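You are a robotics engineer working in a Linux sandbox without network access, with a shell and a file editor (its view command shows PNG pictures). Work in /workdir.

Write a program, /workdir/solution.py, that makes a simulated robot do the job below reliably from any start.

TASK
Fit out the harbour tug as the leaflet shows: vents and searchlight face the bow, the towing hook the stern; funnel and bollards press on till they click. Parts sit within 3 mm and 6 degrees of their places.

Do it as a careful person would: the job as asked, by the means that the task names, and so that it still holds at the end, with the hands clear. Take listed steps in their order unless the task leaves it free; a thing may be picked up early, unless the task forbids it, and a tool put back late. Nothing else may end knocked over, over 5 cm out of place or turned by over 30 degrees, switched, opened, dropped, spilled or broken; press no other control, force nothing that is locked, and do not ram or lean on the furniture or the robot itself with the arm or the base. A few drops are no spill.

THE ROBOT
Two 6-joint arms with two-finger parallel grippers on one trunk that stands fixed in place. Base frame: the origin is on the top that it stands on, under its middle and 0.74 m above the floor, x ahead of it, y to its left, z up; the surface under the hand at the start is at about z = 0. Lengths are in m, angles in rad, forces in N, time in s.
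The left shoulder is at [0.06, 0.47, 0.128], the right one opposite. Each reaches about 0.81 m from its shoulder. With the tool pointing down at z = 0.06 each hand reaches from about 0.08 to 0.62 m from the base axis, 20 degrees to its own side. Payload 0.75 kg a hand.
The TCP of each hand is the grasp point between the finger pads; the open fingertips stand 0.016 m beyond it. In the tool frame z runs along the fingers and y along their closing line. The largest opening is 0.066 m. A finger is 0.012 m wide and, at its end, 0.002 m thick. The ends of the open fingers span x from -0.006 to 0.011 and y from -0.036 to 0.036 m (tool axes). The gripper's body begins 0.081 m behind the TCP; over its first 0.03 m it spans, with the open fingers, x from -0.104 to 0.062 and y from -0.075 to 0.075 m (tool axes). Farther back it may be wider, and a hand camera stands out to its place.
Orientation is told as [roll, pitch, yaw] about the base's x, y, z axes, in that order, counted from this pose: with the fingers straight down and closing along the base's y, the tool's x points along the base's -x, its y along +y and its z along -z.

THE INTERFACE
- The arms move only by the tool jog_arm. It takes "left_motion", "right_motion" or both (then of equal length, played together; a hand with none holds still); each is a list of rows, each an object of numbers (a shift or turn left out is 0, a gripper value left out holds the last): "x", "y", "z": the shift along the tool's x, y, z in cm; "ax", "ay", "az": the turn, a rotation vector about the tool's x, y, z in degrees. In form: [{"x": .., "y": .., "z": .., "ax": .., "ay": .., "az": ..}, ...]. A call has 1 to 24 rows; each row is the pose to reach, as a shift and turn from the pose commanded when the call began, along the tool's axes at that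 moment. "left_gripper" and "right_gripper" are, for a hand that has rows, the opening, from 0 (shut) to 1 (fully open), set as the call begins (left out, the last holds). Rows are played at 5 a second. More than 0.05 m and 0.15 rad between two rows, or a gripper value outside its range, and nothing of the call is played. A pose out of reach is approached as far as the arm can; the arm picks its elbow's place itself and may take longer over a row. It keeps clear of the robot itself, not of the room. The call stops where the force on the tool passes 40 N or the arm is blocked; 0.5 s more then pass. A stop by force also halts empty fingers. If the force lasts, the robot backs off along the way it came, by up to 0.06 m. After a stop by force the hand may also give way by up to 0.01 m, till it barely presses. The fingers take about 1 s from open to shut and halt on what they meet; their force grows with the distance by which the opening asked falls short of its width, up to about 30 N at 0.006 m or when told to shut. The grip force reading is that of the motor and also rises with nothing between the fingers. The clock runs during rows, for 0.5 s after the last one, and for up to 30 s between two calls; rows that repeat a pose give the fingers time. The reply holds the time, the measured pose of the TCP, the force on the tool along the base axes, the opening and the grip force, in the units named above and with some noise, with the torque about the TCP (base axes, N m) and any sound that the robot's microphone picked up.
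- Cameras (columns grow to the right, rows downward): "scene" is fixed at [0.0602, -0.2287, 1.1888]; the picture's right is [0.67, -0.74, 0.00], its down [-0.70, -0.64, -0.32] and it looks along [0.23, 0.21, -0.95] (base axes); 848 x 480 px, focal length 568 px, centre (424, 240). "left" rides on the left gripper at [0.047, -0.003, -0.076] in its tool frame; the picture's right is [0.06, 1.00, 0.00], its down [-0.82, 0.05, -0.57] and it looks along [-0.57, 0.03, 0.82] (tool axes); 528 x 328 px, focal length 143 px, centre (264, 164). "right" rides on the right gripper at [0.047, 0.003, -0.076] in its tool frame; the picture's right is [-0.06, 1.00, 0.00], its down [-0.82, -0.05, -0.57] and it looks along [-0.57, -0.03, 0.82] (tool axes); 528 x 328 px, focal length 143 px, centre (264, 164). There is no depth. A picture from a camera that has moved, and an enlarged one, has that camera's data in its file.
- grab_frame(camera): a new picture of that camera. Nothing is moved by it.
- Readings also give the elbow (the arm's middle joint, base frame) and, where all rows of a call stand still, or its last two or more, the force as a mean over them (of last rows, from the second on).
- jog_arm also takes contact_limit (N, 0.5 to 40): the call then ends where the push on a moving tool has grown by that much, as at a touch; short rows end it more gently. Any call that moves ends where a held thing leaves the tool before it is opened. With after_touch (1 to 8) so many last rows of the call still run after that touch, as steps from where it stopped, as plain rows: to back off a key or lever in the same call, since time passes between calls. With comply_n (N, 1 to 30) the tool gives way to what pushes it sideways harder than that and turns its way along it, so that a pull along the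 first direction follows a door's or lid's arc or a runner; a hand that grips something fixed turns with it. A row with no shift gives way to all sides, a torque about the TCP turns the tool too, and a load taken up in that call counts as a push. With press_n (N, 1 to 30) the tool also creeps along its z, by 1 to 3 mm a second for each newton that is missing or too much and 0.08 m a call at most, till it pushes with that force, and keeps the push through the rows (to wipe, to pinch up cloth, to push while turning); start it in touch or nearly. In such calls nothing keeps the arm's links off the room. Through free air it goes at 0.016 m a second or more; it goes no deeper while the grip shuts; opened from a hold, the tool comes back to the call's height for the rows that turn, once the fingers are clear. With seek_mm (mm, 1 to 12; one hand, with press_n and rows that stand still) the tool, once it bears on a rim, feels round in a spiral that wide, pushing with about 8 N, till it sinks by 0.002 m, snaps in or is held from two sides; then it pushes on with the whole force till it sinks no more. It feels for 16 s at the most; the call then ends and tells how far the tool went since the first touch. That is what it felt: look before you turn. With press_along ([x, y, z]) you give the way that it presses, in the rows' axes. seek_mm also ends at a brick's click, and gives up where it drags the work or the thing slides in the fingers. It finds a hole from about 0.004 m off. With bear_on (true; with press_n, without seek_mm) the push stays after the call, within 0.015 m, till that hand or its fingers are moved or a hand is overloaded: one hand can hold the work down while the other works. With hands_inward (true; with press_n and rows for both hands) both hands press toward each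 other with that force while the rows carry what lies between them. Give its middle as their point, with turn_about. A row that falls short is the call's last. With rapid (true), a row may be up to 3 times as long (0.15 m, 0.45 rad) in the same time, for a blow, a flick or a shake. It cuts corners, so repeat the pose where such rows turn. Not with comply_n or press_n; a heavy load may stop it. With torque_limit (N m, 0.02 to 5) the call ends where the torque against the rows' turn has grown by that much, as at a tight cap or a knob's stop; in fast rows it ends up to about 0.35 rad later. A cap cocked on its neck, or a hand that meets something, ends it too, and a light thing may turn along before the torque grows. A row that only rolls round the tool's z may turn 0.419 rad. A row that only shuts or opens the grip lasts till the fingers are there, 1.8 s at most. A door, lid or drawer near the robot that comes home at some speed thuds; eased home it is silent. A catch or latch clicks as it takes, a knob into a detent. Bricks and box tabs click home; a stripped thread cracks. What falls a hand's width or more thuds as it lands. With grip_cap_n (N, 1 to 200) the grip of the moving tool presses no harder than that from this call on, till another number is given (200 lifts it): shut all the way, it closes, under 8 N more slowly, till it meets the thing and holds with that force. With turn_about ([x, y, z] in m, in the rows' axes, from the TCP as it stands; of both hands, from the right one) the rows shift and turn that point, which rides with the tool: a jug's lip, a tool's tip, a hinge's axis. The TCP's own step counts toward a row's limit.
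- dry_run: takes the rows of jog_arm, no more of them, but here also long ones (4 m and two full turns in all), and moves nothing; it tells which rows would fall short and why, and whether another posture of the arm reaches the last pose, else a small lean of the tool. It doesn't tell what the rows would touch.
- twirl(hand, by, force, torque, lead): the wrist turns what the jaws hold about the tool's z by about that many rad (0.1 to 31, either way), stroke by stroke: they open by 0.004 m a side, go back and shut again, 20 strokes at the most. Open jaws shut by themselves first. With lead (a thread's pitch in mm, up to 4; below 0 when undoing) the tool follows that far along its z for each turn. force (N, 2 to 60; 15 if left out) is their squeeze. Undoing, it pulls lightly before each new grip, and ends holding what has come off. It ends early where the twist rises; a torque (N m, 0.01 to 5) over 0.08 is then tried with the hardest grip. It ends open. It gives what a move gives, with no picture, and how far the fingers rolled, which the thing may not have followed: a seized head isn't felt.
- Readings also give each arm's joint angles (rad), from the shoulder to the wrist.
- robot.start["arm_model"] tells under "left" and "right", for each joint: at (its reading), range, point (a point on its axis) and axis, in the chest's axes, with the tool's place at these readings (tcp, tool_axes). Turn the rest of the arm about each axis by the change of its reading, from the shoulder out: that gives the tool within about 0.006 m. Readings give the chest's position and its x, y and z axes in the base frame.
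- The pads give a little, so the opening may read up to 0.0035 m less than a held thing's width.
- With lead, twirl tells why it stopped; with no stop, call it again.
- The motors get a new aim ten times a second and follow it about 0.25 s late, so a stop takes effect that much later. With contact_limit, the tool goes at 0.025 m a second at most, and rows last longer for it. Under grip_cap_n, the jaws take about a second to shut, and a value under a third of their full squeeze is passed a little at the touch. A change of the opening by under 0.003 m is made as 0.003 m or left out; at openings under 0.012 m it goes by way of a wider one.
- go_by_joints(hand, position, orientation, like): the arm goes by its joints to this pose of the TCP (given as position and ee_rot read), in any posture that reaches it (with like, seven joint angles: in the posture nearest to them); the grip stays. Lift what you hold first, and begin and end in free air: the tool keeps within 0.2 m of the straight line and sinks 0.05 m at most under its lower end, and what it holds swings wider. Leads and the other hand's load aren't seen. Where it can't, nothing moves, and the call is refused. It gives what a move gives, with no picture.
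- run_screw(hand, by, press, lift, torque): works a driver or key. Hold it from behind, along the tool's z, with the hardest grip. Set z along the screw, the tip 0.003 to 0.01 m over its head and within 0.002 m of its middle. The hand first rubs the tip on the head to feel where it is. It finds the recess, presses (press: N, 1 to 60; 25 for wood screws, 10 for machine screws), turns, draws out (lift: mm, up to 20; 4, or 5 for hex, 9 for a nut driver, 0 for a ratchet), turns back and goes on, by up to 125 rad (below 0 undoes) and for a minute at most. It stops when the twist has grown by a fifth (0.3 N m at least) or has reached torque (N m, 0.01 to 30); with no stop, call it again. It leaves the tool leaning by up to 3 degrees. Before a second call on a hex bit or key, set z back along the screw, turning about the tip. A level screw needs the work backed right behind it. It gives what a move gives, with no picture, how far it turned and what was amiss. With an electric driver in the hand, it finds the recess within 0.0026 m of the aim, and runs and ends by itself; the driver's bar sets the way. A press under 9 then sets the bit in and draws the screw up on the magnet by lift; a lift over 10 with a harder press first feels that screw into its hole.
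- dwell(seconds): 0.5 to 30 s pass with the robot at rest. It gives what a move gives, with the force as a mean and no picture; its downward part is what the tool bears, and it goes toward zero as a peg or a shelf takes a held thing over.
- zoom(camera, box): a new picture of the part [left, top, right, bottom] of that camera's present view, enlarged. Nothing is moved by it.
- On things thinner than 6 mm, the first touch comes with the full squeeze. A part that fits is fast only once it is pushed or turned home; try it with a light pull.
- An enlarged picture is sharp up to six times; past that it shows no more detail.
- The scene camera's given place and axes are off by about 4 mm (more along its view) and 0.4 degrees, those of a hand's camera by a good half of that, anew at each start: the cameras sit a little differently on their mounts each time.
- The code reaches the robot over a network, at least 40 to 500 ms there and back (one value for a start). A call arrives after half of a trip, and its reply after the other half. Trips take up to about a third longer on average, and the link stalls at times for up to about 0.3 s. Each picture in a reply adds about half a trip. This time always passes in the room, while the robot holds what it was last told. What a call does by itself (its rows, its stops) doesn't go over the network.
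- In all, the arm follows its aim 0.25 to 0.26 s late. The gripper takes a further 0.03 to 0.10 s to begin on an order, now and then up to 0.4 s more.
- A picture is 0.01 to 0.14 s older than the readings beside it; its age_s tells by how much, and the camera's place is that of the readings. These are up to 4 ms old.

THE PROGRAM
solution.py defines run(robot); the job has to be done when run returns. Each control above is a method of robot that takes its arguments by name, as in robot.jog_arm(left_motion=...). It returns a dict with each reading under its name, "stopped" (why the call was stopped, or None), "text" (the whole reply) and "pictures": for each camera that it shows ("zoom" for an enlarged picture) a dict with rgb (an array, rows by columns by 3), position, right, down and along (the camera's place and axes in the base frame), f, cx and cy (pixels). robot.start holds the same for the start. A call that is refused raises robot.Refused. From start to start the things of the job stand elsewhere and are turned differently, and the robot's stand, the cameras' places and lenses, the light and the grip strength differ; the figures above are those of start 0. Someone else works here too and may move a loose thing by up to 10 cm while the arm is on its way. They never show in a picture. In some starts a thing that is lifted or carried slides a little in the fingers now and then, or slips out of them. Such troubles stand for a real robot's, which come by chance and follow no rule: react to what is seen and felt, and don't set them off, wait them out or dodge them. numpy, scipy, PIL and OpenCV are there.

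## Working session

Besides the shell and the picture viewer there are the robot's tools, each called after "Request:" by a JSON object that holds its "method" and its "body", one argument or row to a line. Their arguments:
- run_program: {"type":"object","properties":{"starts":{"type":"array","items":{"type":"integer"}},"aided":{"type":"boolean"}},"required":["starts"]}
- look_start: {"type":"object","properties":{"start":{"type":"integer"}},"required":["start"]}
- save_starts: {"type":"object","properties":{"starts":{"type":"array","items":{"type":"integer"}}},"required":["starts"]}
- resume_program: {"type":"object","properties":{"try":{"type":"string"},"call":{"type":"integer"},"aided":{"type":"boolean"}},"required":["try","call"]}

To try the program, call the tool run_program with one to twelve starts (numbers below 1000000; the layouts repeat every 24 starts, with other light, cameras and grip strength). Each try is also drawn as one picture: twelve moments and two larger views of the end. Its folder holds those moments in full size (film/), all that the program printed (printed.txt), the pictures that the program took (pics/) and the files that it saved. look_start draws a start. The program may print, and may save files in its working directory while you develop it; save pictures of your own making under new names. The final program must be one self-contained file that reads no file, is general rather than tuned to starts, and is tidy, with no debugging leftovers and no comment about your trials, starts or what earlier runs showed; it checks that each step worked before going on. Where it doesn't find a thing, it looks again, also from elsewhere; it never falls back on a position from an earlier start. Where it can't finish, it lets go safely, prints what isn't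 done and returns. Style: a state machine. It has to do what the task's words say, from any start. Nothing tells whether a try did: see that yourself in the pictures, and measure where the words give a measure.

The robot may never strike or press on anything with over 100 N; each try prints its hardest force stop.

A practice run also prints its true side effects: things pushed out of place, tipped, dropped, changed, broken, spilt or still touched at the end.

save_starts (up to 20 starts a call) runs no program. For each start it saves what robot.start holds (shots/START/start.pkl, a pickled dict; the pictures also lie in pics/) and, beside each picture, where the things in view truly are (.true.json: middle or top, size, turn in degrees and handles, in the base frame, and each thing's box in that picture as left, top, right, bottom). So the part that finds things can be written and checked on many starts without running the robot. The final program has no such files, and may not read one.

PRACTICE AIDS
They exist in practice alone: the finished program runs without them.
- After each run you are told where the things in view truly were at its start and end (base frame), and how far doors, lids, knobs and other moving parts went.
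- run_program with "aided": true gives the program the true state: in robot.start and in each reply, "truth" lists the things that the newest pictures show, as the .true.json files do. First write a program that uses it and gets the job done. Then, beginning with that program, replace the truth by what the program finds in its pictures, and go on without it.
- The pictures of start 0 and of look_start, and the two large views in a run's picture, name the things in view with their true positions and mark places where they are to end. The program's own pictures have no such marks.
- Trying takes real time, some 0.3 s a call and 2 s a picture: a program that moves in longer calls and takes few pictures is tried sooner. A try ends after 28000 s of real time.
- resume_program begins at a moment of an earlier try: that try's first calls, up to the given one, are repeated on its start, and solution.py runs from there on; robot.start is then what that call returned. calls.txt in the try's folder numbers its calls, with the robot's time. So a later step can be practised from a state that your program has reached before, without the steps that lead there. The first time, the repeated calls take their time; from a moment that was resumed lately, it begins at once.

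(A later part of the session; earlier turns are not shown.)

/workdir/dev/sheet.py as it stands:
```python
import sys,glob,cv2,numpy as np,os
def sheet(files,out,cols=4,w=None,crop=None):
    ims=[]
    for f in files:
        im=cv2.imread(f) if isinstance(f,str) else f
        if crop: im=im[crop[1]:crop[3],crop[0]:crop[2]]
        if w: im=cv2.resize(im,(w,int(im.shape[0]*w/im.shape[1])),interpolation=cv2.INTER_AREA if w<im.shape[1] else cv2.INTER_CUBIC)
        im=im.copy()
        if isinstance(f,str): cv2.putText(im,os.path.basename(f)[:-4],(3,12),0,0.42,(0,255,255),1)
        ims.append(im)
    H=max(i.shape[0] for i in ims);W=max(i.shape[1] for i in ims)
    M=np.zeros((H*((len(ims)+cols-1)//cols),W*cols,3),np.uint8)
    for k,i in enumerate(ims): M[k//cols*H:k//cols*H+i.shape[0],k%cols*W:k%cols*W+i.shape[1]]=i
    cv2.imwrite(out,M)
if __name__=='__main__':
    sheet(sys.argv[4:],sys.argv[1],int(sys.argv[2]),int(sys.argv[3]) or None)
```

```bash
cd /workdir && cat src/a_geom.py src/b_shape.py
```

```text
import numpy as np
import cv2
from scipy.spatial.transform import Rotation

# ---------------------------------------------------------------- geometry

MM = 1e-3
DEG = np.pi / 180
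UP = np.array([0.0, 0.0, 1.0])


def unit(v):
    v = np.asarray(v, float)
    return v / np.maximum(np.linalg.norm(v, axis=-1, keepdims=True), 1e-12)


def rot_x(a):
    c, s = np.cos(a), np.sin(a)
    return np.array([[1, 0, 0], [0, c, -s], [0, s, c]])


def rot_y(a):
    c, s = np.cos(a), np.sin(a)
    return np.array([[c, 0, s], [0, 1, 0], [-s, 0, c]])


def rot_z(a):
    c, s = np.cos(a), np.sin(a)
    return np.array([[c, -s, 0], [s, c, 0], [0, 0, 1]])


def frame(position=(0, 0, 0), axes=None):
    """A pose as a 4 x 4 matrix."""
    T = np.eye(4)
    T[:3, 3] = position
    if axes is not None:
        T[:3, :3] = axes
    return T


def inverse(T):
    return frame(-T[:3, :3].T @ T[:3, 3], T[:3, :3].T)


def apply(T, points):
    return np.asarray(points) @ T[:3, :3].T + T[:3, 3]


def shifted(T, by):
    """The pose T moved by a vector of the outer frame."""
    return frame(T[:3, 3] + by, T[:3, :3])


def from_twist(twist):
    return frame(twist[:3], cv2.Rodrigues(np.array(twist[3:], float))[0])


def to_twist(T):
    return np.r_[T[:3, 3], Rotation.from_matrix(T[:3, :3]).as_rotvec()]


def gap(A, B):
    """Distance and angle between two poses."""
    twist = to_twist(inverse(A) @ B)
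    return np.linalg.norm(twist[:3]), np.linalg.norm(twist[3:])


def blend(A, B, share):
    return A @ from_twist(to_twist(inverse(A) @ B) * share)


def skew(v):
    return np.array([[0, -v[2], v[1]], [v[2], 0, -v[0]], [-v[1], v[0], 0]])


def adjoint(T):
    """Carries a small twist from the inner frame of T to its outer frame."""
    R = T[:3, :3]
    return np.block([[R, skew(T[:3, 3]) @ R], [np.zeros((3, 3)), R]])


def spread(shift, turn):
    """Covariance of a twist from its deviations in mm and degrees."""
    return np.diag(np.r_[np.ones(3) * shift * MM, np.ones(3) * turn * DEG] ** 2)


def heading(v):
    return np.arctan2(v[1], v[0])


def wrap(angle, period=2 * np.pi):
    return (angle + period / 2) % period - period / 2


# ---------------------------------------------------------------- shapes


def oblong(z, length, width, x=0.0, y=0.0):
    """A level rectangular ring, sizes in mm."""
    return np.array([[x + sx * length / 2, y + sy * width / 2, z]
                     for sx, sy in ((1, 1), (-1, 1), (-1, -1), (1, -1))])


def oval(z, length, width=None, x=0.0, y=0.0, sides=20):
    """A level round or elliptic ring, sizes in mm."""
    a = (np.arange(sides) + 0.5) * 2 * np.pi / sides
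    grow = 0.5 + 0.8 / sides ** 2
    return np.c_[x + grow * length * np.cos(a), y + grow * (width or length) * np.sin(a), np.full(sides, z)]


def edge_rows(a, b, left, right, radius=0.0, crease=1.0, rim=1.0, tone=(0, 0, 0)):
    """Edges as rows: two ends, two face normals, rounding, weights as a crease and as a rim, colour step."""
    return np.c_[a, b, left, right, np.outer(np.ones(len(a)), [radius, 0, rim, *tone])] + np.outer(
        crease, np.arange(18) == 13)


class Solid:
    """A convex body lofted through rings (mm), with edges rounded by a radius."""

    def __init__(self, rings, colour=None, radius=0.0, place=None, crease=0.6):
        rings = np.array(rings, float) * MM
        if place is not None:
            rings = apply(place, rings)
        self.colour, self.radius, self.corners = colour, radius * MM, rings.reshape(-1, 3)
        centre = self.corners.mean(0)
        after = np.roll(rings, -1, 1)
        cells = (rings[:-1] + after[:-1] + rings[1:] + after[1:]) / 4
        sides = unit(np.cross(after[1:] - rings[:-1], rings[1:] - after[:-1]))
        sides *= np.sign(((cells - centre) * sides).sum(-1, keepdims=True))
        ends = rings[[0, -1]].mean(1)
        caps = unit(np.cross(rings[[0, -1], 0] - ends, rings[[0, -1], 1] - ends))
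        caps *= np.sign(((ends - centre) * caps).sum(-1, keepdims=True))
        self.normals = np.r_[sides.reshape(-1, 3), caps]
        self.offsets = (self.corners @ self.normals.T).max(0) + self.radius
        count = rings.shape[1]
        below = np.r_[np.tile(caps[0], (1, count, 1)), sides]
        above = np.r_[sides, np.tile(caps[1], (1, count, 1))]
        ends_a, ends_b, left, right = (
            np.r_[u.reshape(-1, 3), v.reshape(-1, 3)]
            for u, v in ((rings, rings[:-1]), (after, rings[1:]), (below, np.roll(sides, 1, 1)), (above, sides)))
        sharp = crease * ((left * right).sum(1) < np.cos(40 * DEG))
        self.edges = edge_rows(ends_a, ends_b, left, right, self.radius, sharp)
        self.quads = np.stack([rings[:-1], after[:-1], after[1:], rings[1:]], 2).reshape(-1, 4, 3)
        self.rings, self.caps, self.sides = rings, caps, sides.reshape(-1, 3)

    def skin(self, pitch):
        """Points spread evenly over the surface, with their normals."""
        fans = [(np.broadcast_to(ring.mean(0), ring.shape), ring, np.roll(ring, -1, 0),
                 np.broadcast_to(cap, ring.shape)) for ring, cap in zip(self.rings[[0, -1]], self.caps)]
        fans += [(self.quads[:, 0], self.quads[:, k], self.quads[:, k + 1], self.sides) for k in (1, 2)]
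        a, b, c, normal = (np.concatenate(part) for part in zip(*fans))
        area = np.cumsum(np.linalg.norm(np.cross(b - a, c - a), axis=1) / 2)
        index = np.arange(max(4, int(area[-1] / pitch ** 2))) + 0.5
        k = np.searchsorted(area, index / len(index) * area[-1])
        u, v = np.sqrt(index * 0.7548777 % 1)[:, None], (index * 0.5698403 % 1)[:, None]
        return a[k] + u * (b[k] - a[k]) + u * v * (c[k] - b[k]) + self.radius * normal[k], normal[k]


def block(length, width, bottom, top, colour=None, radius=0.0, x=0.0, y=0.0, **more):
    return Solid([oblong(z, length - 2 * radius, width - 2 * radius, x, y) for z in (bottom + radius, top - radius)],
                 colour, radius, **more)


def turned(profile, colour=None, x=0.0, y=0.0, sides=20, **more):
    """A convex body of revolution from (height, diameter) pairs."""
    return Solid([oval(z, d, d, x, y, sides) for z, d in profile], colour, **more)


def drawn_lines(points, normal, other=None, **more):
    """Edge rows for a closed line (mm) on a face, or between two faces."""
    a = np.array(points, float) * MM
    left = np.broadcast_to(normal, a.shape)
    right = left if other is None else np.broadcast_to(other, a.shape)
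    return edge_rows(a, np.roll(a, -1, 0), left, right, **more)


class Cover:
    """Convex bodies that may hide things, all in one frame."""

    def __init__(self, placed):
        normals, offsets, self.first = [], [], []
        for solid, T in placed:
            self.first.append(sum(map(len, offsets)))
            normals.append(solid.normals @ T[:3, :3].T)
            offsets.append(solid.offsets + normals[-1] @ T[:3, 3])
        if placed:
            self.normals = np.concatenate(normals).astype(np.float32)
            self.offsets = np.concatenate(offsets).astype(np.float32)

    def hides(self, points, eye, margin=0.0, own=None):
        if not self.first or not len(points):
            return np.zeros(len(points), bool)
        limit = self.offsets + np.float32(margin)
        near = points.astype(np.float32) @ self.normals.T - limit
        drop = near - (self.normals @ eye.astype(np.float32) - limit)
        falling = drop > 0
        cross = near / np.where(falling, drop, np.minimum(drop, -1e-9))
        enter = np.maximum.reduceat(np.where(falling, cross, 0), self.first, axis=1)
        leave = np.minimum.reduceat(np.where(falling, 1, cross), self.first, axis=1)
        hit = np.maximum(enter, 0) < np.minimum(leave, 1)
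        if own is not None:
            hit &= own[:, None] != np.arange(len(self.first))
        return hit.any(1)


class Model:
    """A rigid thing made of solids and of lines drawn on them."""

    def __init__(self, solids, lines=(), patches=(), pitch=None):
        self.solids = solids
        self.edges = np.concatenate([s.edges for s in solids] + list(lines))
        self.owner = np.full(len(self.edges), -1)
        own = np.concatenate([np.full(len(s.edges), k) for k, s in enumerate(solids)])
        self.owner[:len(own)] = own
        self.cover = Cover([(s, np.eye(4)) for s in solids])
        self.low = np.min([s.corners.min(0) - s.radius for s in solids], 0)
        self.high = np.max([s.corners.max(0) + s.radius for s in solids], 0)
        self.centre, self.size = (self.low + self.high) / 2, self.high - self.low
        pitch = pitch or np.clip(np.sort(self.size)[1] / 9, 1.8 * MM, 6 * MM)
        skins = [s.skin(pitch) for s in solids]
        self.points = np.concatenate([p for p, _ in skins])
        self.normals = np.concatenate([n for _, n in skins])
        self.bearer = np.concatenate([np.full(len(p), k) for k, (p, _) in enumerate(skins)])
        self.colours = np.array([solids[k].colour or "" for k in self.bearer], object)
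        for colour, inside in patches:
            self.colours[inside(self.points / MM)] = colour

    def edge_samples(self, eye, step):
        """Edge numbers, shares along them and weights of the edge points that face the eye."""
        e = self.edges
        sight = eye - (e[:, 0:3] + e[:, 3:6]) / 2
        length = np.linalg.norm(np.cross(e[:, 3:6] - e[:, 0:3], sight), axis=1) / (sight ** 2).sum(1)
        sight = unit(sight)
        a, b = (sight * e[:, 6:9]).sum(1), (sight * e[:, 9:12]).sum(1)
        weight = np.where((a > 0) != (b > 0), e[:, 14], e[:, 13] * (np.minimum(a, b) > 0.12))
        shown = np.nonzero(weight > 0)[0]
        if not len(shown):
            return shown, np.zeros(0), np.zeros(0)
        total = np.cumsum(length[shown])
        at = np.arange(step / 2, total[-1], step)
        k = np.searchsorted(total, at)
        return shown[k], 1 - (total[k] - at) / length[shown[k]], weight[shown[k]]

    def edge_points(self, eye, index, share):
        """Places and directions of edge samples, with the rounding as seen from the eye."""
        e = self.edges[index]
        way = unit(e[:, 3:6] - e[:, 0:3])
        points = e[:, 0:3] + share[:, None] * (e[:, 3:6] - e[:, 0:3])
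        sight, out = eye - points, unit(e[:, 6:9] + e[:, 9:12])
        rim = ((sight * e[:, 6:9]).sum(1) > 0) != ((sight * e[:, 9:12]).sum(1) > 0)
        across = unit(np.cross(way, sight))
        across *= np.sign((across * out).sum(1, keepdims=True))
        return points + e[:, 12:13] * np.where(rim[:, None], across, out), way

    def outline(self, eye, step):
        """The visible edge points, their directions and weights, and which samples they are."""
        index, share, weight = self.edge_samples(eye, step)
        points, way = self.edge_points(eye, index, share)
        keep = ~self.cover.hides(points, eye, -0.25 * MM, self.owner[index])
        return points[keep], way[keep], weight[keep], index[keep], share[keep]

    def surface(self, eye):
        """The visible surface points that have a colour, and their colours."""
        keep = ((unit(eye - self.points) * self.normals).sum(1) > 0.3) & (self.colours != "")
        keep[keep] = ~self.cover.hides(self.points[keep], eye, 0.2 * MM, self.bearer[keep])
        return self.points[keep], self.colours[keep]
```

```bash
cd /workdir && cat src/c_view.py dev/x0.py dev/lib.py
```

```text
# ---------------------------------------------------------------- pictures and fitting


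class View:
    """A picture, with the camera's pose and what blocks its sight in some frame."""

    def __init__(self, picture, pose=None, blockers=()):
        self.rgb = np.asarray(picture["rgb"])
        self.f, self.centre = picture["f"], np.array([picture["cx"], picture["cy"]]) - 0.5
        self.shape = np.array(self.rgb.shape[1::-1])
        self.told = camera_pose(picture)
        self.put(self.told if pose is None else pose, blockers)
        image = cv2.GaussianBlur(self.rgb.astype(np.float32), (0, 0), 0.8)
        self.slope = [cv2.Sobel(image, cv2.CV_32F, dx, 1 - dx, scale=1 / 8) for dx in (1, 0)]
        self.level = cv2.GaussianBlur(image.mean(2), (0, 0), 2.5) + 25
        self.image, self.fields = image, {}

    def put(self, pose, blockers=()):
        self.pose, self.blockers = pose, Cover(list(blockers))
        return self

    def pixels(self, points):
        """Pixel places of points in the camera's own frame."""
        return self.f * points[..., :2] / np.maximum(points[..., 2:], 1e-3) + self.centre

    def project(self, points):
        return self.pixels(apply(inverse(self.pose), points))

    def rays(self, pixels):
        flat = (np.asarray(pixels, float) - self.centre) / self.f
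        return np.concatenate([flat, np.ones_like(flat[..., :1])], -1) @ self.pose[:3, :3].T

    def on_level(self, pixels, z):
        rays = self.rays(pixels)
        return self.pose[:3, 3] + rays * (z - self.pose[2, 3]) / np.minimum(rays[..., 2:], -1e-3)

    def sees(self, points, margin=1.0 * MM, border=4):
        local = apply(inverse(self.pose), points)
        at = self.pixels(local)
        seen = (local[:, 2] > 0.02) & (at > border).all(1) & (at < self.shape - 1 - border).all(1)
        seen[seen] = ~self.blockers.hides(points[seen], self.pose[:3, 3], margin)
        return seen

    def outline(self, model, T, step):
        """The model's edge points that this view shows, with their places and normals in the picture."""
        local = inverse(self.pose) @ T
        found = model.outline(inverse(local)[:3, 3], step / self.f)
        keep = self.sees(apply(T, found[0]))
        points, way, weight, index, share = (part[keep] for part in found)
        at = self.pixels(apply(local, points))
        along = unit(self.pixels(apply(local, points + 0.1 * MM * way)) - at)
        return Trace(points, at, along[:, ::-1] * [1, -1], weight, model.edges[index, 15:], local, index, share)

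    def crossings(self, trace, reach):
        """Offsets and strengths of the picture's edges along the normals of a trace."""
        steps = np.arange(-reach - 1, reach + 2, dtype=np.float32)
        grid = (trace.at[:, None] + steps[:, None] * trace.normal[:, None]).astype(np.float32)
        gx, gy, level = (cv2.remap(layer, grid, None, cv2.INTER_LINEAR, borderMode=cv2.BORDER_REPLICATE)
                         for layer in (*self.slope, self.level))
        nx, ny = (trace.normal[:, k, None, None].astype(np.float32) for k in (0, 1))
        rise = gx * nx + gy * ny
        toned = np.maximum((rise * trace.tone[:, None]).sum(2), 0)
        across = np.where(trace.tone.any(1)[:, None], toned, np.sqrt((rise ** 2).mean(2)))
        along = np.sqrt(((gx * ny - gy * nx) ** 2).mean(2))
        a, b, c = across[:, :-2], across[:, 1:-1], across[:, 2:]
        offset = steps[1:-1] + np.clip(0.5 * (a - c) / np.minimum(a - 2 * b + c, -1e-6), -0.5, 0.5)
        contrast = np.maximum(b - 1.5 * along[:, 1:-1] - 0.3, 0) / level[:, 1:-1]
        strength = (b >= a) * (b > c) * contrast ** 2 / (contrast ** 2 + 0.02 ** 2)
        best = np.argsort(-strength, 1)[:, :5]
        return np.take_along_axis(offset, best, 1), np.take_along_axis(strength, best, 1)

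    def edge_field(self, blur):
        """For eight directions, how well an edge of that direction is met within about blur pixels."""
        if blur not in self.fields:
            gx, gy = self.slope
            c, s = (gx * gx - gy * gy).mean(2), (2 * gx * gy).mean(2)
            size = np.sqrt(np.hypot(c, s))
            contrast = np.maximum(size - 0.8 * cv2.blur(size, (11, 11)) - 0.3, 0) / self.level
            strength = contrast ** 2 / (contrast ** 2 + 0.02 ** 2) / np.maximum(size ** 2, 1e-6)
            disc = cv2.getStructuringElement(cv2.MORPH_ELLIPSE, (2 * (blur // 2) + 1,) * 2)
            layers = []
            for k in range(8):
                match = c * np.float32(np.cos(k * np.pi / 4)) + s * np.float32(np.sin(k * np.pi / 4))
                layer = np.maximum(2 * match - size ** 2, 0) * strength
                layers.append(cv2.GaussianBlur(cv2.dilate(layer, disc), (0, 0), 0.3 + blur / 3))
            self.fields[blur] = np.array(layers)
        return self.fields[blur]

    def look_up(self, layers, which, points):
        """Values of picture layers at points of the camera's frame; 0 outside the picture."""
        at = np.rint(self.pixels(points)).astype(np.int32)
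        inside = ((at >= 0) & (at < self.shape)).all(-1)
        at[~inside] = 0
        return layers[which, at[..., 1], at[..., 0]] * inside

    def edge_scores(self, trace, moves, blur):
        """The support for a trace after each of the moves, which are given in the camera's frame."""
        P = apply(trace.local, trace.points)
        moved = P @ moves[:, :3, :3].transpose(0, 2, 1) + moves[:, None, :3, 3]
        which = np.rint(np.arctan2(trace.normal[:, 1], trace.normal[:, 0]) / (np.pi / 8)).astype(int) % 8
        return self.look_up(self.edge_field(blur), which, moved) @ trace.weight / trace.weight.sum()

    def jacobian(self, trace):
        """How the edge points move along their normals with a twist of the thing."""
        P = apply(trace.local, trace.points)
        pull = np.c_[trace.normal, -(trace.normal * P[:, :2]).sum(1) / P[:, 2]] * (self.f / P[:, 2:])
        pull = pull @ trace.local[:3, :3]
        return np.c_[pull, np.cross(trace.points, pull)]


class Trace:
    """Edge points of a model as one view shows them."""

    def __init__(self, points, at, normal, weight, tone, local, index, share):
        self.points, self.at, self.normal, self.weight, self.tone = points, at, normal, weight, tone
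        self.local, self.index, self.share = local, index, share


class Fit:
    """A fitted pose with its covariance and the share of the outline that the picture bears out."""

    def __init__(self, pose, cov, support=0.0, count=0, info=None):
        self.pose, self.cov, self.support, self.count, self.info = pose, cov, support, count, info
        self.score = support


def camera_pose(picture):
    axes = np.array([picture["right"], picture["down"], picture["along"]]).T
    u, _, v = np.linalg.svd(axes)
    return frame(picture["position"], u @ v)


def refine(model, views, start, cov, reaches=(8, 4, 3), step=4.0, prior=None):
    """Draws a model's edges onto those of the pictures; cov is the doubt about the prior pose."""
    T, prior = start, start if prior is None else prior
    stiffness = np.linalg.inv(cov)
    fit = Fit(T, cov)
    for reach in reaches:
        traces = [(view, view.outline(model, T, step)) for view in views]
        traces = [(view, trace) for view, trace in traces if len(trace.at) > 3]
        if not traces:
            return Fit(T, cov)
        found = [view.crossings(trace, max(reach, 3)) for view, trace in traces]
        offset, strength = (np.concatenate(part) for part in zip(*found))
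        J = np.concatenate([view.jacobian(trace) for view, trace in traces])
        weight = np.concatenate([trace.weight for _, trace in traces])
        away, twist = to_twist(inverse(prior) @ T), np.zeros(6)
        for width in np.geomspace(reach / 2, max(reach / 5, 0.7), 6):
            likely = strength * np.exp(-0.5 * ((offset - (J @ twist)[:, None]) / width) ** 2)
            total = likely.sum(1)
            aim = (likely * offset).sum(1) / np.maximum(total, 1e-9)
            trust = weight * total / (total + 0.2) * min(1, step / 12) / width ** 2
            info = (J.T * trust) @ J
            twist = np.linalg.solve(info + stiffness, (J.T * trust) @ aim - stiffness @ away)
        T = T @ from_twist(twist)
        near = (strength * np.exp(-0.5 * ((offset - (J @ twist)[:, None]) / 1.2) ** 2)).max(1)
        fit = Fit(T, np.linalg.inv(info + stiffness), weight @ near / weight.sum(), len(weight), info)
    return fit

import json, time, os, pickle, numpy as np, cv2
from scipy.spatial.transform import Rotation as Rot
np.set_printoptions(precision=4,suppress=True,linewidth=160)
DOWN=np.diag([-1.,1.,-1.])
def R_of(rpy): return Rot.from_euler('xyz',rpy).as_matrix()@DOWN
def rpy_of(R): return Rot.from_matrix(R@DOWN).as_euler('xyz').tolist()
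def rx(a): c,s=np.cos(a),np.sin(a); return np.array([[1,0,0],[0,c,-s],[0,s,c]])
def ry(a): c,s=np.cos(a),np.sin(a); return np.array([[c,0,s],[0,1,0],[-s,0,c]])
def rz(a): c,s=np.cos(a),np.sin(a); return np.array([[c,-s,0],[s,c,0],[0,0,1]])
SH={'left':np.array([.06,.47,.128]),'right':np.array([.06,-.47,.128])}
SG={'left':-1,'right':1}
LIM=np.array([[-3.054,3.054],[-1.815,1.2217],[0.035,3.1067],[-3.054,3.054],[-1.8326,2.199],[-3.054,3.054]])
def fk(h,q):
    s=SG[h]; R=rz(s*q[0])@ry(q[1]); p=SH[h]+R@[.0595,0,.3]; R=R@ry(q[2]); p=p+R@[0,0,.3]
    R=R@rz(s*q[3])@ry(q[4])@rz(s*q[5]); return p+R@[0,0,.2],R
def ik(h,p,R):
    s=SG[h]; w=p-R[:,2]*.2-SH[h]; a=np.arctan2(w[1],w[0]); r=np.hypot(w[0],w[1]); L=np.hypot(.0595,.3); b=np.arctan2(.0595,.3)
    d=np.hypot(r,w[2]); c=(d*d-L*L-.09)/(2*L*.3)
    if abs(c)>1: return None
    e=np.arccos(c); q2=np.arctan2(r,w[2])-np.arctan2(.3*np.sin(e),L+.3*np.cos(e))-b; q3=e+b
    M=(rz(a)@ry(q2+q3)).T@R
    q5=np.arccos(np.clip(M[2,2],-1,1)); q4=np.arctan2(M[1,2],M[0,2]); q6=np.arctan2(M[2,1],-M[2,0])
    return np.array([s*a,q2,q3,s*q4,q5,s*q6])
def margin(q): return -1 if q is None else min((q-LIM[:,0]).min(),(LIM[:,1]-q).min())
CAMP={'left':np.array([.047,-.003,-.076]),'right':np.array([.047,.003,-.076])}
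CAMZ={'left':np.array([-.57,.03,.82]),'right':np.array([-.57,-.03,.82])}
def project(pic,P):
    P=np.asarray(P,float)-pic['position']; z=P@pic['along']
    return np.stack([pic['cx']+pic['f']*(P@pic['right'])/z,pic['cy']+pic['f']*(P@pic['down'])/z],-1)
class X:
    def __init__(s,robot):
        s.robot=robot; s.r=robot.start; s.n=0; s.truth=robot.start.get('truth')
    def pose(s,h): return np.array(s.r[h+'_position']),R_of(s.r[h+'_ee_rot'])
    def q(s,h): return np.array(s.r[h+'_joint angles'])[[0,1,3,4,5,6]]
    def go(s,h,p,R):
        q=ik(h,np.array(p),R)
        s.r=s.robot.go_by_joints(hand=h,position=[float(v) for v in p],orientation=rpy_of(R),like=[float(v) for v in np.insert(q,2,0)])
        s.cmd=getattr(s,'cmd',{}); s.cmd[h]=(np.array(p,float),R)
    def line(s,h,p1,R1,step=.04,ang=.12,grip=None,hold=0,**k):
        p0,R0=s.cmd[h]; p1=np.array(p1,float)
        d=R0.T@(p1-p0); w=Rot.from_matrix(R0.T@R1).as_rotvec()
        n=max(1,int(np.ceil(max(np.linalg.norm(d)/step,np.linalg.norm(w)/ang))))
        if n+hold>24:
            s.line(h,(p0+p1)/2,R0@Rot.from_rotvec(w/2).as_matrix(),step,ang,grip); return s.line(h,p1,R1,step,ang,grip,hold,**k)
        rows=[dict(zip(['x','y','z','ax','ay','az'],[float(v) for v in list(d*100*i/n)+list(np.degrees(w)*i/n)])) for i in list(range(1,n+1))+[n]*hold]
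        a={h+'_motion':rows}; a.update(k)
        if grip is not None: a[h+'_gripper']=grip
        s.r=s.robot.jog_arm(**a); s.cmd[h]=(p1,R1)
        if s.r['stopped']: print('STOP',s.r['stopped'])
    def snap(s,cam,name,box=None):
        r=s.robot.grab_frame(camera=cam) if box is None else s.robot.zoom(camera=cam,box=[float(v) for v in box])
        pic=list(r['pictures'].values())[0]; d=dict(pic); d['cam']=cam; d['read']={k:v for k,v in s.r.items() if k not in('pictures','text','truth')}; d['truth']=r.get('truth')
        os.makedirs('d',exist_ok=True); pickle.dump(d,open(f'd/{name}.pkl','wb')); cv2.imwrite(f'd/{name}.png',pic['rgb'][...,::-1]); return pic
import glob,pickle,os,sys
exec(''.join(open(f).read() for f in sorted(glob.glob('/workdir/src/[a-y]_*.py'))))
np.set_printoptions(precision=4,suppress=True,linewidth=170)
sys.path.insert(0,'/workdir/dev')
from sheet import sheet
def load(f): return pickle.load(open(f,'rb'))
def overlay(view,items,S=2,step=4,crop=None):
    im=cv2.resize(view.rgb[...,::-1],None,fx=S,fy=S,interpolation=cv2.INTER_CUBIC).copy(); ats=[]
    for k,(m,T) in enumerate(items):
        tr=view.outline(m,T,step); ats.append(tr.at)
        for a,w in zip(tr.at,tr.weight):
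            p=(a+.5)*S-.5
            cv2.circle(im,(int(p[0]*16),int(p[1]*16)),10,[(0,255,0),(255,0,255),(255,255,0)][k%3] if w>=1 else (255,128,0),-1,cv2.LINE_AA,4)
    if crop and len(ats[0]):
        c=((ats[0].min(0)+ats[0].max(0))/2*S).astype(int); im=cv2.getRectSubPix(im,crop,(float(c[0]),float(c[1])))
    return im
```

```bash
cd /workdir && cat dev/bundle.py dev/hullp.py dev/partsp.py dev/p1.py dev/k1.py dev/f0.py dev/h2.py dev/sheet.py
```

```text
from lib import *
def bundle(build,p,free,obs,iters=5,reach=4,psig=None,step=3,verbose=True):
    """obs: list of dict(views, T, cov, prior). Fits params and poses. A view may carry .arg for build."""
    p=dict(p); p0=dict(p); free=list(free); n=len(free)
    for it in range(iters):
        cache={}
        def models(v):
            a=getattr(v,'arg',None)
            if a not in cache:
                b=(lambda q:build(q)) if a is None else (lambda q:build(q,a))
                cache[a]=(b(p),[b({**p,k:p[k]+.05}) for k in free])
            return cache[a]
        Hs=np.diag([1/(psig or {}).get(k,3.)**2 for k in free]); g=Hs@np.array([p0[k]-p[k] for k in free]); sup=[]; res=[]
        for o in obs:
            if not hasattr(o['views'][0],'arg'):
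                f=refine(models(o['views'][0])[0],o['views'],o['T'],o['cov'],(reach,3),step,prior=o.get('prior')); o['T']=f.pose; o['sup']=f.support; sup.append(f.support)
                if f.support<o.get('min',0.45): continue
            Js=[];Ks=[];ds=[];ws=[]
            for v in o['views']:
                m,ms=models(v); tr=v.outline(m,o['T'],step)
                if len(tr.at)<4: continue
                eye=inverse(tr.local)[:3,3]; off,st=v.crossings(tr,reach); wd=max(reach/3,.9)
                lk=st*np.exp(-.5*(off/wd)**2); tot=lk.sum(1); ds.append((lk*off).sum(1)/np.maximum(tot,1e-9)); ws.append(tr.weight*tot/(tot+.2))
                Js.append(v.jacobian(tr)); Ks.append(np.array([((v.pixels(apply(tr.local,mm.edge_points(eye,tr.index,tr.share)[0]))-tr.at)*tr.normal).sum(1)/.05 for mm in ms]).T)
            if not Js: continue
            J,K,d,w=map(np.concatenate,(Js,Ks,ds,ws)); w=w*.25; res.append(np.sqrt((w*d*d).sum()/max(w.sum(),1e-9)))
            S=np.linalg.inv(o['cov']); away=to_twist(inverse(o.get('prior',o['T']))@o['T'])
            A=(J.T*w)@J+S; B=(J.T*w)@K; X=np.linalg.solve(A,np.c_[B,(J.T*w)@d-S@away])
            Hs+=(K.T*w)@K-B.T@X[:,:n]; g+=(K.T*w)@d-B.T@X[:,n]; o['X']=X
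        dp=np.linalg.solve(Hs,g)
        for k,x in zip(free,dp): p[k]+=x
        for o in obs:
            if 'X' in o: X=o.pop('X'); o['T']=o['T']@from_twist(X[:,n]-X[:,:n]@dp)
        if verbose and (verbose>1 or it==iters-1): print(it,'sup',np.round([np.min(sup or [0]),np.mean(sup or [0])],3),'rms',np.round(np.mean(res),3),'step',np.abs(dp).max().round(2))
    return p,dict(zip(free,np.sqrt(np.diag(np.linalg.inv(Hs)))))
def show(p): print({k:round(float(v),2) for k,v in p.items()})
from lib import *
# polar stations about (10,0)
XS=np.array([-207.5,-205,-199.5,-191,-180,-165,-150,-135,-120,-100,-80,-60,-40,-20,0,20,40,60,80,100,120,140,160,175,190,205,216,224])
B0=np.array([0,13.,22.5,32,40.3,48.2,54,58.2,61.2,64.2,66.1,67.3,67.9,68.1,68.2,68.1,67.7,66.8,65,62.3,58.6,53.3,46,39.3,31,20.5,10.5,0])
P0=dict(w=3.0,h=2.0,hx0=4.,hx1=95.,hy=28.8,px0=-154.,py0=36.4,px1=127.,py1=39.,pd=6.3,ph=9.,pc=1.5,pt=3.5,
 lx=-164.,ll=22.,lw=7.,tx=-109.,ts=6.5,mx=115.,ms=7.,wx=160.,wl=9.,ww=19.,sh=8.,sc=2.5,si=1.2,mh=8.,
 x0=XS[0],x1=XS[-1],deck=90.)
for k in range(1,len(XS)-1): P0[f'b{k}']=B0[k]
ZX=[-208,-160,-100,-40,20,80,140,190,225]
for k,x in enumerate(ZX): P0[f'z{k}']=10+max(0,x-20)**2/205**2*14+max(0,-x)**2/205**2*3
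from scipy.interpolate import CubicSpline
def rail(p):
    x=XS.copy(); x[0]=p['x0']; x[-1]=p['x1']
    b=np.array([0]+[p[f'b{k}'] for k in range(1,len(XS)-1)]+[0]); z=CubicSpline(ZX,[p[f'z{k}'] for k in range(len(ZX))])(x)
    return x,b,z
def hull(p):
    D=p['deck']; x,b,z=rail(p)
    O=np.r_[np.c_[x,b,z+D],np.c_[x,-b,z+D][-2:0:-1]]
    t=unit(np.roll(O,-1,0)-O); n=unit(np.c_[-t[:,1],t[:,0],0*t[:,0]]); nv=n+np.roll(n,1,0); nv/= (nv*n).sum(1,keepdims=True)
    I=O-p['w']*nv
    lines=[drawn_lines(I,UP,tone=(0,0,1)),drawn_lines(O,UP,other=n,crease=0,tone=(-.33,-.33,-.33)),drawn_lines(O-[0,0,p['h']],-UP,other=n,crease=0,rim=.3,tone=(-.33,-.33,-.33))]
    lines+=[drawn_lines(oblong(D,p['hx1']-p['hx0'],2*p['hy'],s*(p['hx0']+p['hx1'])/2),UP,tone=(-1,0,.6)) for s in (1,-1)]
    S=[turned([(D,p['pd']),(D+p['ph']-p['pc'],p['pd']),(D+p['ph'],p['pt'])],'brass',p[f'px{k}'],s*p[f'py{k}'],sides=12,crease=.3) for k in (0,1) for s in (1,-1)]
    def stud(x,l,w,h): return Solid([oblong(D,l,w,x),oblong(D+h-p['sc'],l,w,x),oblong(D+h,l-2*p['si'],w-2*p['si'],x)],'brass',crease=.3)
    S+=[stud(p['lx'],p['ll'],p['lw'],p['sh']),stud(p['tx'],p['ts'],p['ts'],p['sh']),stud(p['mx'],p['ms'],p['ms'],p['mh']),stud(p['wx'],p['wl'],p['ww'],p['sh'])]
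    return Model(S,lines)
def fingers(w=0.066):
    out=[]
    for s in (1,-1):
        y=w*500
        out.append(Solid([oblong(17,19,6,2.5,s*(y+1)),oblong(-70,30,40,-2,s*(y+19))]))
    return out
def coarse_hull(m,v,T,deg=7,step=1.0):
    g=np.arange(-deg,deg+.01,step)*DEG; r=np.arange(-6,6.1,1.5)*DEG
    W=np.stack(np.meshgrid(g,g,r),-1).reshape(-1,3); M=np.tile(np.eye(4),(len(W),1,1)); M[:,:3,:3]=Rotation.from_rotvec(W).as_matrix()
    tr=v.outline(m,T,9); sc=v.edge_scores(tr,M,5)
    best=None
    for k in np.argsort(-sc)[:6]:
        T1=v.pose@M[k]@inverse(v.pose)@T
        f=refine(m,[v],T1,spread(30,10),(16,10,6,4,3),5)
        if best is None or f.support>best.support: best=f
    return best
def tool_of(d):
    r=d['read'];h=d['cam']; return frame(r[h+'_position'],Rotation.from_euler('xyz',r[h+'_ee_rot']).as_matrix()@np.diag([-1.,1,-1]))
def hview(f):
    d=load(f); Tt=tool_of(d); v=View(d,None,[(s,Tt) for s in fingers(d['read'][d['cam']+'_grip_width'])]); v.d=d; v.tool=Tt; v.name=os.path.basename(f)[:-4]; return v

from bundle import bundle
from lib import *
from bundle import bundle, show
def along_x(z,x=0): return frame([x*MM,0,z*MM],rot_y(np.pi/2))
def along_y(z): return frame([0,0,z*MM],rot_x(-np.pi/2))
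def stud(l,w,z,h,c,x=0,y=0,col='brass',ins=1.2): return Solid([oblong(z,l,w,x,y),oblong(z+h-c,l,w,x,y),oblong(z+h,l-2*ins,w-2*ins,x,y)],col,crease=.3)
def ring_on_side(s,y,x,z,d): 
    r=oval(0,d,sides=12); return drawn_lines(np.c_[r[:,0]+x,0*r[:,0]+s*y,r[:,1]+z],[0,s,0],crease=.7)
PP={}
def reg(name,p,fixed=()):
    def f(b): PP[name]=(b,p,[k for k in p if k not in fixed]); return b
    return f
@reg('ballast weight',dict(l=34,w=26,h=22,r=1.),['l'])
def _(p): return Model([block(p['l'],p['w'],0,p['h'],'lead',p['r'])])
@reg('battery pack',dict(l=35,w=18.4,h=25.6,r=2.2,s=5.5),['l'])
def _(p): return Model([block(p['l'],p['w'],0,p['h'],'blue',p['r']),block(p['s'],p['w']+.6,.5,p['h']+.4,'white',.8)])
@reg('radio receiver',dict(l=28,w=22,h=20.5,r=1.5,a=17,b=6),['l'])
def _(p): return Model([block(p['l'],p['w'],0,p['h'],'green',p['r']),block(p['a'],p['b'],p['h']-1,p['h']+.4,'black')])
@reg('drive motor',dict(l=35,w=22,h=4,d=21,cl=29,z=17.5,b=7,sl=26,sw=15),['l'])
def _(p): return Model([block(p['l'],p['w'],0,p['h'],'black',.6),block(p['sl'],p['sw'],p['h'],10,'black',crease=0),turned([(-p['cl']/2,p['d']-2),(1-p['cl']/2,p['d']),(p['cl']/2-1,p['d']),(p['cl']/2,p['d']-2)],'steel',place=along_x(p['z']),crease=.3),turned([(-p['b']/2,p['d']+.3),(p['b']/2,p['d']+.3)],'red',place=along_x(p['z']))])
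@reg('engine casing',dict(l=92,w=58,h=37,r=1.5,fx=20,fd=13,fh=9,vx=-26,vy=17,vs=5.7,vh=7,pz=25,pd=7,px=22),['l'])
def _(p): return Model([block(p['l'],p['w'],0,p['h'],'orange',p['r']),turned([(p['h'],p['fd']),(p['h']+p['fh']-1.5,p['fd']),(p['h']+p['fh'],p['fd']-2)],'brass',p['fx'],crease=.3)]+[stud(p['vs'],p['vs'],p['h'],p['vh'],2,p['vx'],s*p['vy']) for s in(1,-1)],[ring_on_side(s,p['w']/2,k*p['px'],p['pz'],p['pd']) for s in (1,-1) for k in (-1.5,-.5,.5,1.5)])
@reg('deckhouse',dict(l=92,w=58,h=44,r=1.5,sx=15,sl=22,sw=28,sh=6,rx=-27,rd=18,ri=9,rh=3,pz=30,pd=7,px=29),['l'])
def _(p): return Model([block(p['l'],p['w'],0,p['h'],'white',p['r']),stud(p['sl'],p['sw'],p['h'],p['sh'],2,p['sx'],col='wood'),turned([(p['h'],p['rd']),(p['h']+p['rh'],p['rd'])],'red',p['rx'])],[ring_on_side(s,p['w']/2,k*p['px'],p['pz'],p['pd']) for s in (1,-1) for k in (-1,0,1)]+[drawn_lines(oval(p['h']+p['rh'],p['ri'],x=p['rx']),UP)])
@reg('wheelhouse',dict(l=44,w=46,h=33,r=1.2,sl=25,sw=30,sh=6,z0=16,z1=27,a=38,b=39),['w'])
def _(p):
    L=[]
    for s in(1,-1):
        L.append(drawn_lines([[u*p['a']/2,s*p['w']/2,z] for u,z in((1,p['z0']),(1,p['z1']),(-1,p['z1']),(-1,p['z0']))],[0,s,0],crease=.5))
        L.append(drawn_lines([[s*p['l']/2,u*p['b']/2,z] for u,z in((1,p['z0']),(1,p['z1']),(-1,p['z1']),(-1,p['z0']))],[s,0,0],crease=.5))
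    return Model([block(p['l'],p['w'],0,p['h'],'brown',p['r']),stud(p['sl'],p['sw'],p['h'],p['sh'],2,col='wood')],L)
@reg('wheelhouse roof',dict(l=50,w=54,h=12,r=2,s=5.7,sh=7),['w'])
def _(p): return Model([block(p['l'],p['w'],0,p['h'],'pale',p['r']),stud(p['s'],p['s'],p['h'],p['sh'],2)])
@reg('tug searchlight',dict(b=13,h=12,d=15,l=14.5,z=19.5,e=12),['d'])
def _(p): return Model([block(p['b'],p['b'],0,p['h'],'brass',.6),turned([(-p['l']/2,p['d']-2),(1-p['l']/2,p['d']),(p['l']/2-1,p['d']),(p['l']/2,p['d']-2)],'brass',place=along_x(p['z']),crease=.3),turned([(p['l']/2-1,p['e']),(p['l']/2+.5,p['e'])],'white',place=along_x(p['z']))])
@reg('mast',dict(b=18,h=18,d0=7.5,d1=5.5,yz=104,yl=44,yd=3.5,bd=7,top=131),['yl'])
def _(p): return Model([block(p['b'],p['b'],0,p['h'],'white',1),turned([(p['h'],p['d0']),(p['top']-p['bd']*.8,p['d1'])],'wood',sides=12,crease=0),turned([(-p['yl']/2,p['yd']),(p['yl']/2,p['yd'])],'wood',place=along_y(p['yz']),sides=12,crease=0),turned([(p['top']-p['bd']/2+p['bd']/2*np.sin(a),p['bd']*np.cos(a)) for a in (-1.3,-.65,0,.65,1.3)],'brass',sides=12,crease=0)])
@reg('anchor winch',dict(l=22,w=32,h=12,r=1.2,z=19.8,fd=18.5,fo=14,fi=11,dd=12),['w'])
def _(p): return Model([block(p['l'],p['w'],0,p['h'],'pine',p['r']),turned([(-p['fi'],p['dd']),(p['fi'],p['dd'])],'cream',place=along_y(p['z']))]+[turned([(s*p['fi'],p['fd']),(s*p['fo'],p['fd'])],'pine',place=along_y(p['z']),crease=.3) for s in(1,-1)])
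@reg('towing post',dict(b=14,h=28,r=1,z=20,d=4.4,a=7,x2=-14.5,z2=26.5),['b'])
def _(p):
    tilt=np.arctan2(p['x2']+7+p['a']-1,p['z2']-p['z']); L=np.hypot(p['x2']+7+p['a']-1,p['z2']-p['z'])
    return Model([block(p['b'],p['b'],0,p['h'],'red',p['r']),turned([(-7-p['a'],p['d']),(-7,p['d'])],'red',place=along_x(p['z']),sides=10,crease=0),turned([(0,p['d']),(L,p['d'])],'red',place=frame([(-6-p['a'])*MM,0,p['z']*MM],rot_y(tilt)),sides=10,crease=0)])
@reg('lifeboat',dict(bl=34,bw=15,bh=12,l0=40,w0=16,l=56,w=25,z=22.5,z2=24.,top=26,l1=52,w1=22.5,z1=17),['l'])
def _(p): return Model([block(p['bl'],p['bw'],0,p['bh'],'brown',.8),Solid([oval(p['bh'],p['l0'],p['w0'],sides=28),oval(p['z1'],p['l1'],p['w1'],sides=28),oval(p['z'],p['l'],p['w'],sides=28)],'rust',crease=0),Solid([oval(p['z'],p['l'],p['w'],sides=28),oval(p['z2'],p['l'],p['w'],sides=28),oval(p['top'],p['l']*.7,p['w']*.6,sides=28)],'cream',crease=0)])
@reg('funnel',dict(d=32,a=35,b=45,h=62,hd=14),['d'])
def _(p): return Model([turned([(0,p['d']),(p['a'],p['d'])],'yellow',sides=28),turned([(p['a'],p['d']),(p['b'],p['d'])],'red',sides=28),turned([(p['b'],p['d']),(p['h'],p['d'])],'black',sides=28)],[drawn_lines(oval(0,p['hd']),-UP,crease=.5)])
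@reg('cowl vent',dict(b=13,h=12,n=9,z=33.5,d0=11,d1=17,d2=15,x0=-6,x1=8,t=10,di=14),['b'])
def _(p):
    pl=frame([0,0,p['z']*MM],rot_y(np.pi/2-p['t']*DEG))
    return Model([block(p['b'],p['b'],0,p['h'],'white',1),turned([(p['h'],p['n']),(p['z'],p['n'])],'white',sides=14,crease=0),turned([(p['x0'],p['d0']),((p['x0']+p['x1'])/2,p['d2']),(p['x1'],p['d1'])],'white',place=pl,crease=0),turned([(p['x1']-.5,p['di']),(p['x1']+.1,p['di'])],'maroon',place=pl)])
@reg('deck bollard',dict(d=15,f=3,s=11.5,c0=16,c1=18.5,c2=20.5,h=22,ct=10,cd=15,hd=7),['d'])
def _(p): return Model([turned([(0,p['d']),(p['f'],p['d'])],'black',sides=16,crease=.3),turned([(p['f'],p['s']),(p['c0'],p['s'])],'black',sides=16,crease=0),turned([(p['c0'],p['s']),(p['c1'],p['cd']),(p['c2'],p['cd']),(p['h'],p['ct'])],'black',sides=16,crease=0)],[drawn_lines(oval(0,p['hd']),-UP,crease=.5)])
def true_pose(o,m,flip=0):
    R=rot_z(o['yaw']*DEG+flip*np.pi)
    if o['tilt']>45: R=R@rot_y(np.pi/2)
    return frame(np.array(o['centre'])-R@m.centre,R)
def find(m,v,Ts,rng=25,cov=spread([10,10,6],[2,2,4])):
    best=None
    g=np.arange(-rng,rng+.1,1.5)*MM; D=np.stack(np.meshgrid(g,g,[0]),-1).reshape(-1,3); M=np.tile(np.eye(4),(len(D),1,1)); M[:,:3,3]=D@v.pose[:3,:3]
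    for T in Ts:
        tr=v.outline(m,T,5)
        if len(tr.at)<5: continue
        sc=v.edge_scores(tr,M,7); k=sc.argmax(); T1=shifted(T,D[k]); A=adjoint(frame((0,0,0),T[:3,:3].T)); 
        f=refine(m,[v],T1,A@cov@A.T,(10,6,4,3),3); f.prior=T1; f.cv=A@cov@A.T
        if best is None or f.support>best.support: best=f
    return best
from partsp import *
from hullp import hview
import json
ims=[]; out={}
for name,(b,p,free) in PP.items():
    obs=[]; m=b(p)
    for f in sorted(glob.glob('runs/005_start11/d/'+name.replace(' ','_')+'[0-9]*.pkl')):
        v=hview(f); i=int(''.join(c for c in v.name.split('_')[-2] if c.isdigit())); o=json.load(open('shots/11/pics/000_scene.true.json'))['things'][i]
        if v.name in('tug_searchlight10_2','deckhouse7_0','cowl_vent5_2','lifeboat14_0'): continue
        Ts=[true_pose(o,m,k) for k in ((0,.5,1,1.5) if name=='funnel' else (0,))]
        r=find(m,v,Ts); obs.append(dict(views=[v],T=r.pose,prior=r.prior,cov=r.cv,min=.25))
    if not obs: continue
    for reach in (8,5,3): p,sd=bundle(b,p,free,obs,3,reach,verbose=reach==3)
    print(name); show(p); out[name]=p
    ims+=[overlay(o['views'][0],[(b(p),o['T'])],2 if b(p).size.max()<.06 else 1,crop=(330,330)) for o in obs]
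sheet(ims[:25],'t1.png',5); sheet(ims[25:],'t2.png',5); pickle.dump(out,open('dev/pp.pkl','wb'))
from hullp import *
import x0
from scipy.optimize import least_squares
p,Ts,Tsc=load('dev/h2.pkl'); T7=load('dev/T7.pkl')
D=[]
for n,T in Ts.items():
    d=load(f'runs/006_start7/d/{n}.pkl'); h=d['cam']; Tt=tool_of(d); C=camera_pose(d)
    if n=='right09': continue
    q=x0.ik(h,Tt[:3,3],Tt[:3,:3]); qr=np.array(d['read'][h+'_joint angles'])[[0,1,3,4,5,6]]
    if abs(q-qr).max()>.02: print('other posture',n,q,qr); q=qr
    D.append(dict(n=n,h=h,q=q,mount=inverse(Tt)@C,Ch=inverse(T)@C,F=np.array(d['read'][h+'_mean force']),M=np.array(d['read'][h+'_wrist_torque'])))
def chain(h,q):
    s=x0.SG[h]; P=[];A=[]; R=np.eye(3); o=x0.SH[h].copy()
    for j,(ax,ln) in enumerate([(2,0),(1,[.0595,0,.3]),(1,[0,0,.3]),(2,0),(1,0),(2,[0,0,.2])]):
        P.append(o.copy()); A.append(R[:,ax]*(s if ax==2 else 1)); R=R@(rot_z(s*q[j]) if ax==2 else rot_y(q[j])); o=o+R@(np.zeros(3)+ln)
    return np.array(P),np.array(A),frame(o,R)
def grav(h,q):
    P,A,T=chain(h,q); g=np.array([0,0,-9.81])
    ms=[(1,.8,(P[1]+P[2])/2),(2,.75,(P[2]+P[3])/2),(5,.9,apply(T,[-.01,0,-.11]))]
    return np.array([sum(A[j]@np.cross(c-P[j],m*g) for k,m,c in ms if k>=j) for j in range(6)])
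for d in D: d['g']=grav(d['h'],d['q'])
def run(use):
    names={'hull':5,'off':12,'mount':12,'comp':12,'gain':12,'base':12,'len':6}
    idx={};n=0
    for k,c in names.items():
        if k in use or k=='hull': idx[k]=slice(n,n+c); n+=c
    def res(x,prior=True):
        G=lambda k,i,c: x[idx[k]][i*c:i*c+c] if k in idx else np.zeros(c)
        hx=x[idx['hull']]; H=T7@frame(hx[:3],rot_z(hx[3])); out=[]
        for d in D:
            i=int(d['h']=='right'); q=d['q']+G('off',i,6)+G('comp',i,6)*d['g']+G('gain',i,6)*d['q']
            P,A,T=chain(d['h'],q); l=G('len',i,3); T=shifted(T,l[0]*unit(P[2]-P[1])+l[1]*unit(P[3]-P[2]))
            B=frame(x0.SH[d['h']]); T=B@from_twist(G('base',i,6))@inverse(B)@T
            Ch=d['Ch'].copy(); Ch[:3,3]=(Ch[:3,3]-[0,0,.09])*(1+hx[4])+[0,0,.09]
            e=to_twist(from_twist(-G('mount',i,6))@inverse(T)@H@Ch@inverse(d['mount'])); out.append(np.r_[e[:3]*1000,e[3:]/DEG*3])
        if not prior: return np.array(out)
        pr=[x[idx['hull']][[0,1,3]]/[.003,.003,.005]]+[x[idx[k]]/s for k,s in (('off',.05),('mount',np.tile([.002]*3+[.005]*3,2)),('comp',.05),('gain',.02),('base',.005),('len',.003)) if k in idx]
        return np.concatenate([np.ravel(out)]+pr)
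    r=least_squares(res,np.zeros(n),x_scale=.01); e=res(r.x,False)
    print(use,'rms mm',e[:,:3].std(0).round(2),'deg',(e[:,3:].std(0)/3).round(2))
    for k in idx: print('  ',k,(r.x[idx[k]]*1000).round(1))
    return e
run([]);run(['off']);run(['off','mount']);e=run(['off','mount','comp']);run(['off','mount','comp','gain']);run(['off','mount','comp','gain','base','len'])
for d,x in list(zip(D,e))[:12]: print(d['n'],x[:3].round(1),(x[3:]/3).round(2),d['g'].round(2))
from hullp import *
from bundle import show
F0=dict(zt=16.,xa=-2.5,xb=7.5,e0=0.,t0=1.5,xc=-14.,xd=19.,e1=1.,t1=14.,t2=14.,t3=1.5)
def fing(p,w):
    S=[]
    for s in (1,-1):
        y=w*500
        r0=[[p['xb'],s*(y+p['e0']),p['zt']],[p['xb'],s*(y+p['e0']+p['t0']),p['zt']],[p['xa'],s*(y+p['e0']+p['t0']),p['zt']],[p['xa'],s*(y+p['e0']),p['zt']]]
        r1=[[p['xd'],s*(y+p['e1']),-20],[p['xd'],s*(y+p['e1']+p['t1']),-20],[p['xc'],s*(y+p['e1']+p['t1']),-20],[p['xc'],s*(y+p['e1']),-20]]
        S.append(Solid([r0,r1],'black',crease=.3))
    m=Model(S); m.edges[(m.edges[:,2]<0)&(m.edges[:,5]<0),13:15]=0
    return m
def fv(d,h,r):
    Tt=frame(r[h+'_position'],Rotation.from_euler('xyz',r[h+'_ee_rot']).as_matrix()@np.diag([-1.,1,-1]))
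    v=View(d,inverse(Tt)@camera_pose(d)); v.arg=r[h+'_grip_width']; return v
if __name__=='__main__':
    vs=[]
    for g in (1,.6,.25,0):
        d=load(f'runs/007_start0/d/ownz{g}.pkl'); vs.append(fv(d,'left',d['read']))
    print(vs[0].pose)
    obs=[dict(views=vs,T=np.eye(4),prior=np.eye(4),cov=spread(2.3,.25))]
    p=F0; free=[k for k in F0 if k not in('zt','t2','t3')]
    for reach in (30,20,10,5,3): p,sd=bundle(fing,p,free,obs,3,reach)
    show(p); show(sd); print(to_twist(obs[0]['T'])*1000)
    sheet([overlay(v,[(fing(p,v.arg),obs[0]['T'])],1) for v in vs],'t1.png',2)
    for i in range(12):
        s=load(f'shots/{i}/start.pkl')
        for h in ('left','right'):
            v=fv(s['pictures'][h],h,s); f=refine(fing(p,v.arg),[v],np.eye(4),spread(3,.25),(10,6,3,3),2); print(h[0],round(f.support,2),(to_twist(f.pose)[:3]*1000).round(1),end=' | ')
            obs.append(f.pose[:3,3]*1000)
        print()
    print(np.mean(obs[1:],0),np.std(obs[1:],0))
from hullp import *
m=hull(P0); T=load('dev/T7.pkl'); obs=[]
for f in sorted(glob.glob('runs/006_start7/d/[lr]*.pkl')):
    v=hview(f); r=coarse_hull(m,v,T); obs.append(dict(views=[v],T=r.pose,cov=spread(30,10),min=.7))
sv=View(load('dev/mos7.pkl')); obs.append(dict(views=[sv],T=T,cov=spread(30,10)))
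free=[k for k in P0 if k not in('deck','hx1')]
p,sd=bundle(hull,P0,free,obs,4,5)
m=hull(p)
for o in obs[:-1]:
    r=coarse_hull(m,o['views'][0],T)
    if r.support>o['sup']: o['T']=r.pose
p,sd=bundle(hull,p,free,obs,4,3)
print({k:round(float(v),2) for k,v in p.items()}); print(np.round([o['sup'] for o in obs],2))
pickle.dump((p,{o['views'][0].name:o['T'] for o in obs[:-1]},obs[-1]['T']),open('dev/h2.pkl','wb'))
import sys,glob,cv2,numpy as np,os
def sheet(files,out,cols=4,w=None,crop=None):
    ims=[]
    for f in files:
        im=cv2.imread(f) if isinstance(f,str) else f
        if crop: im=im[crop[1]:crop[3],crop[0]:crop[2]]
        if w: im=cv2.resize(im,(w,int(im.shape[0]*w/im.shape[1])),interpolation=cv2.INTER_AREA if w<im.shape[1] else cv2.INTER_CUBIC)
        im=im.copy()
        if isinstance(f,str): cv2.putText(im,os.path.basename(f)[:-4],(3,12),0,0.42,(0,255,255),1)
        ims.append(im)
    H=max(i.shape[0] for i in ims);W=max(i.shape[1] for i in ims)
    M=np.zeros((H*((len(ims)+cols-1)//cols),W*cols,3),np.uint8)
    for k,i in enumerate(ims): M[k//cols*H:k//cols*H+i.shape[0],k%cols*W:k%cols*W+i.shape[1]]=i
    cv2.imwrite(out,M)
if __name__=='__main__':
    sheet(sys.argv[4:],sys.argv[1],int(sys.argv[2]),int(sys.argv[3]) or None)
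```

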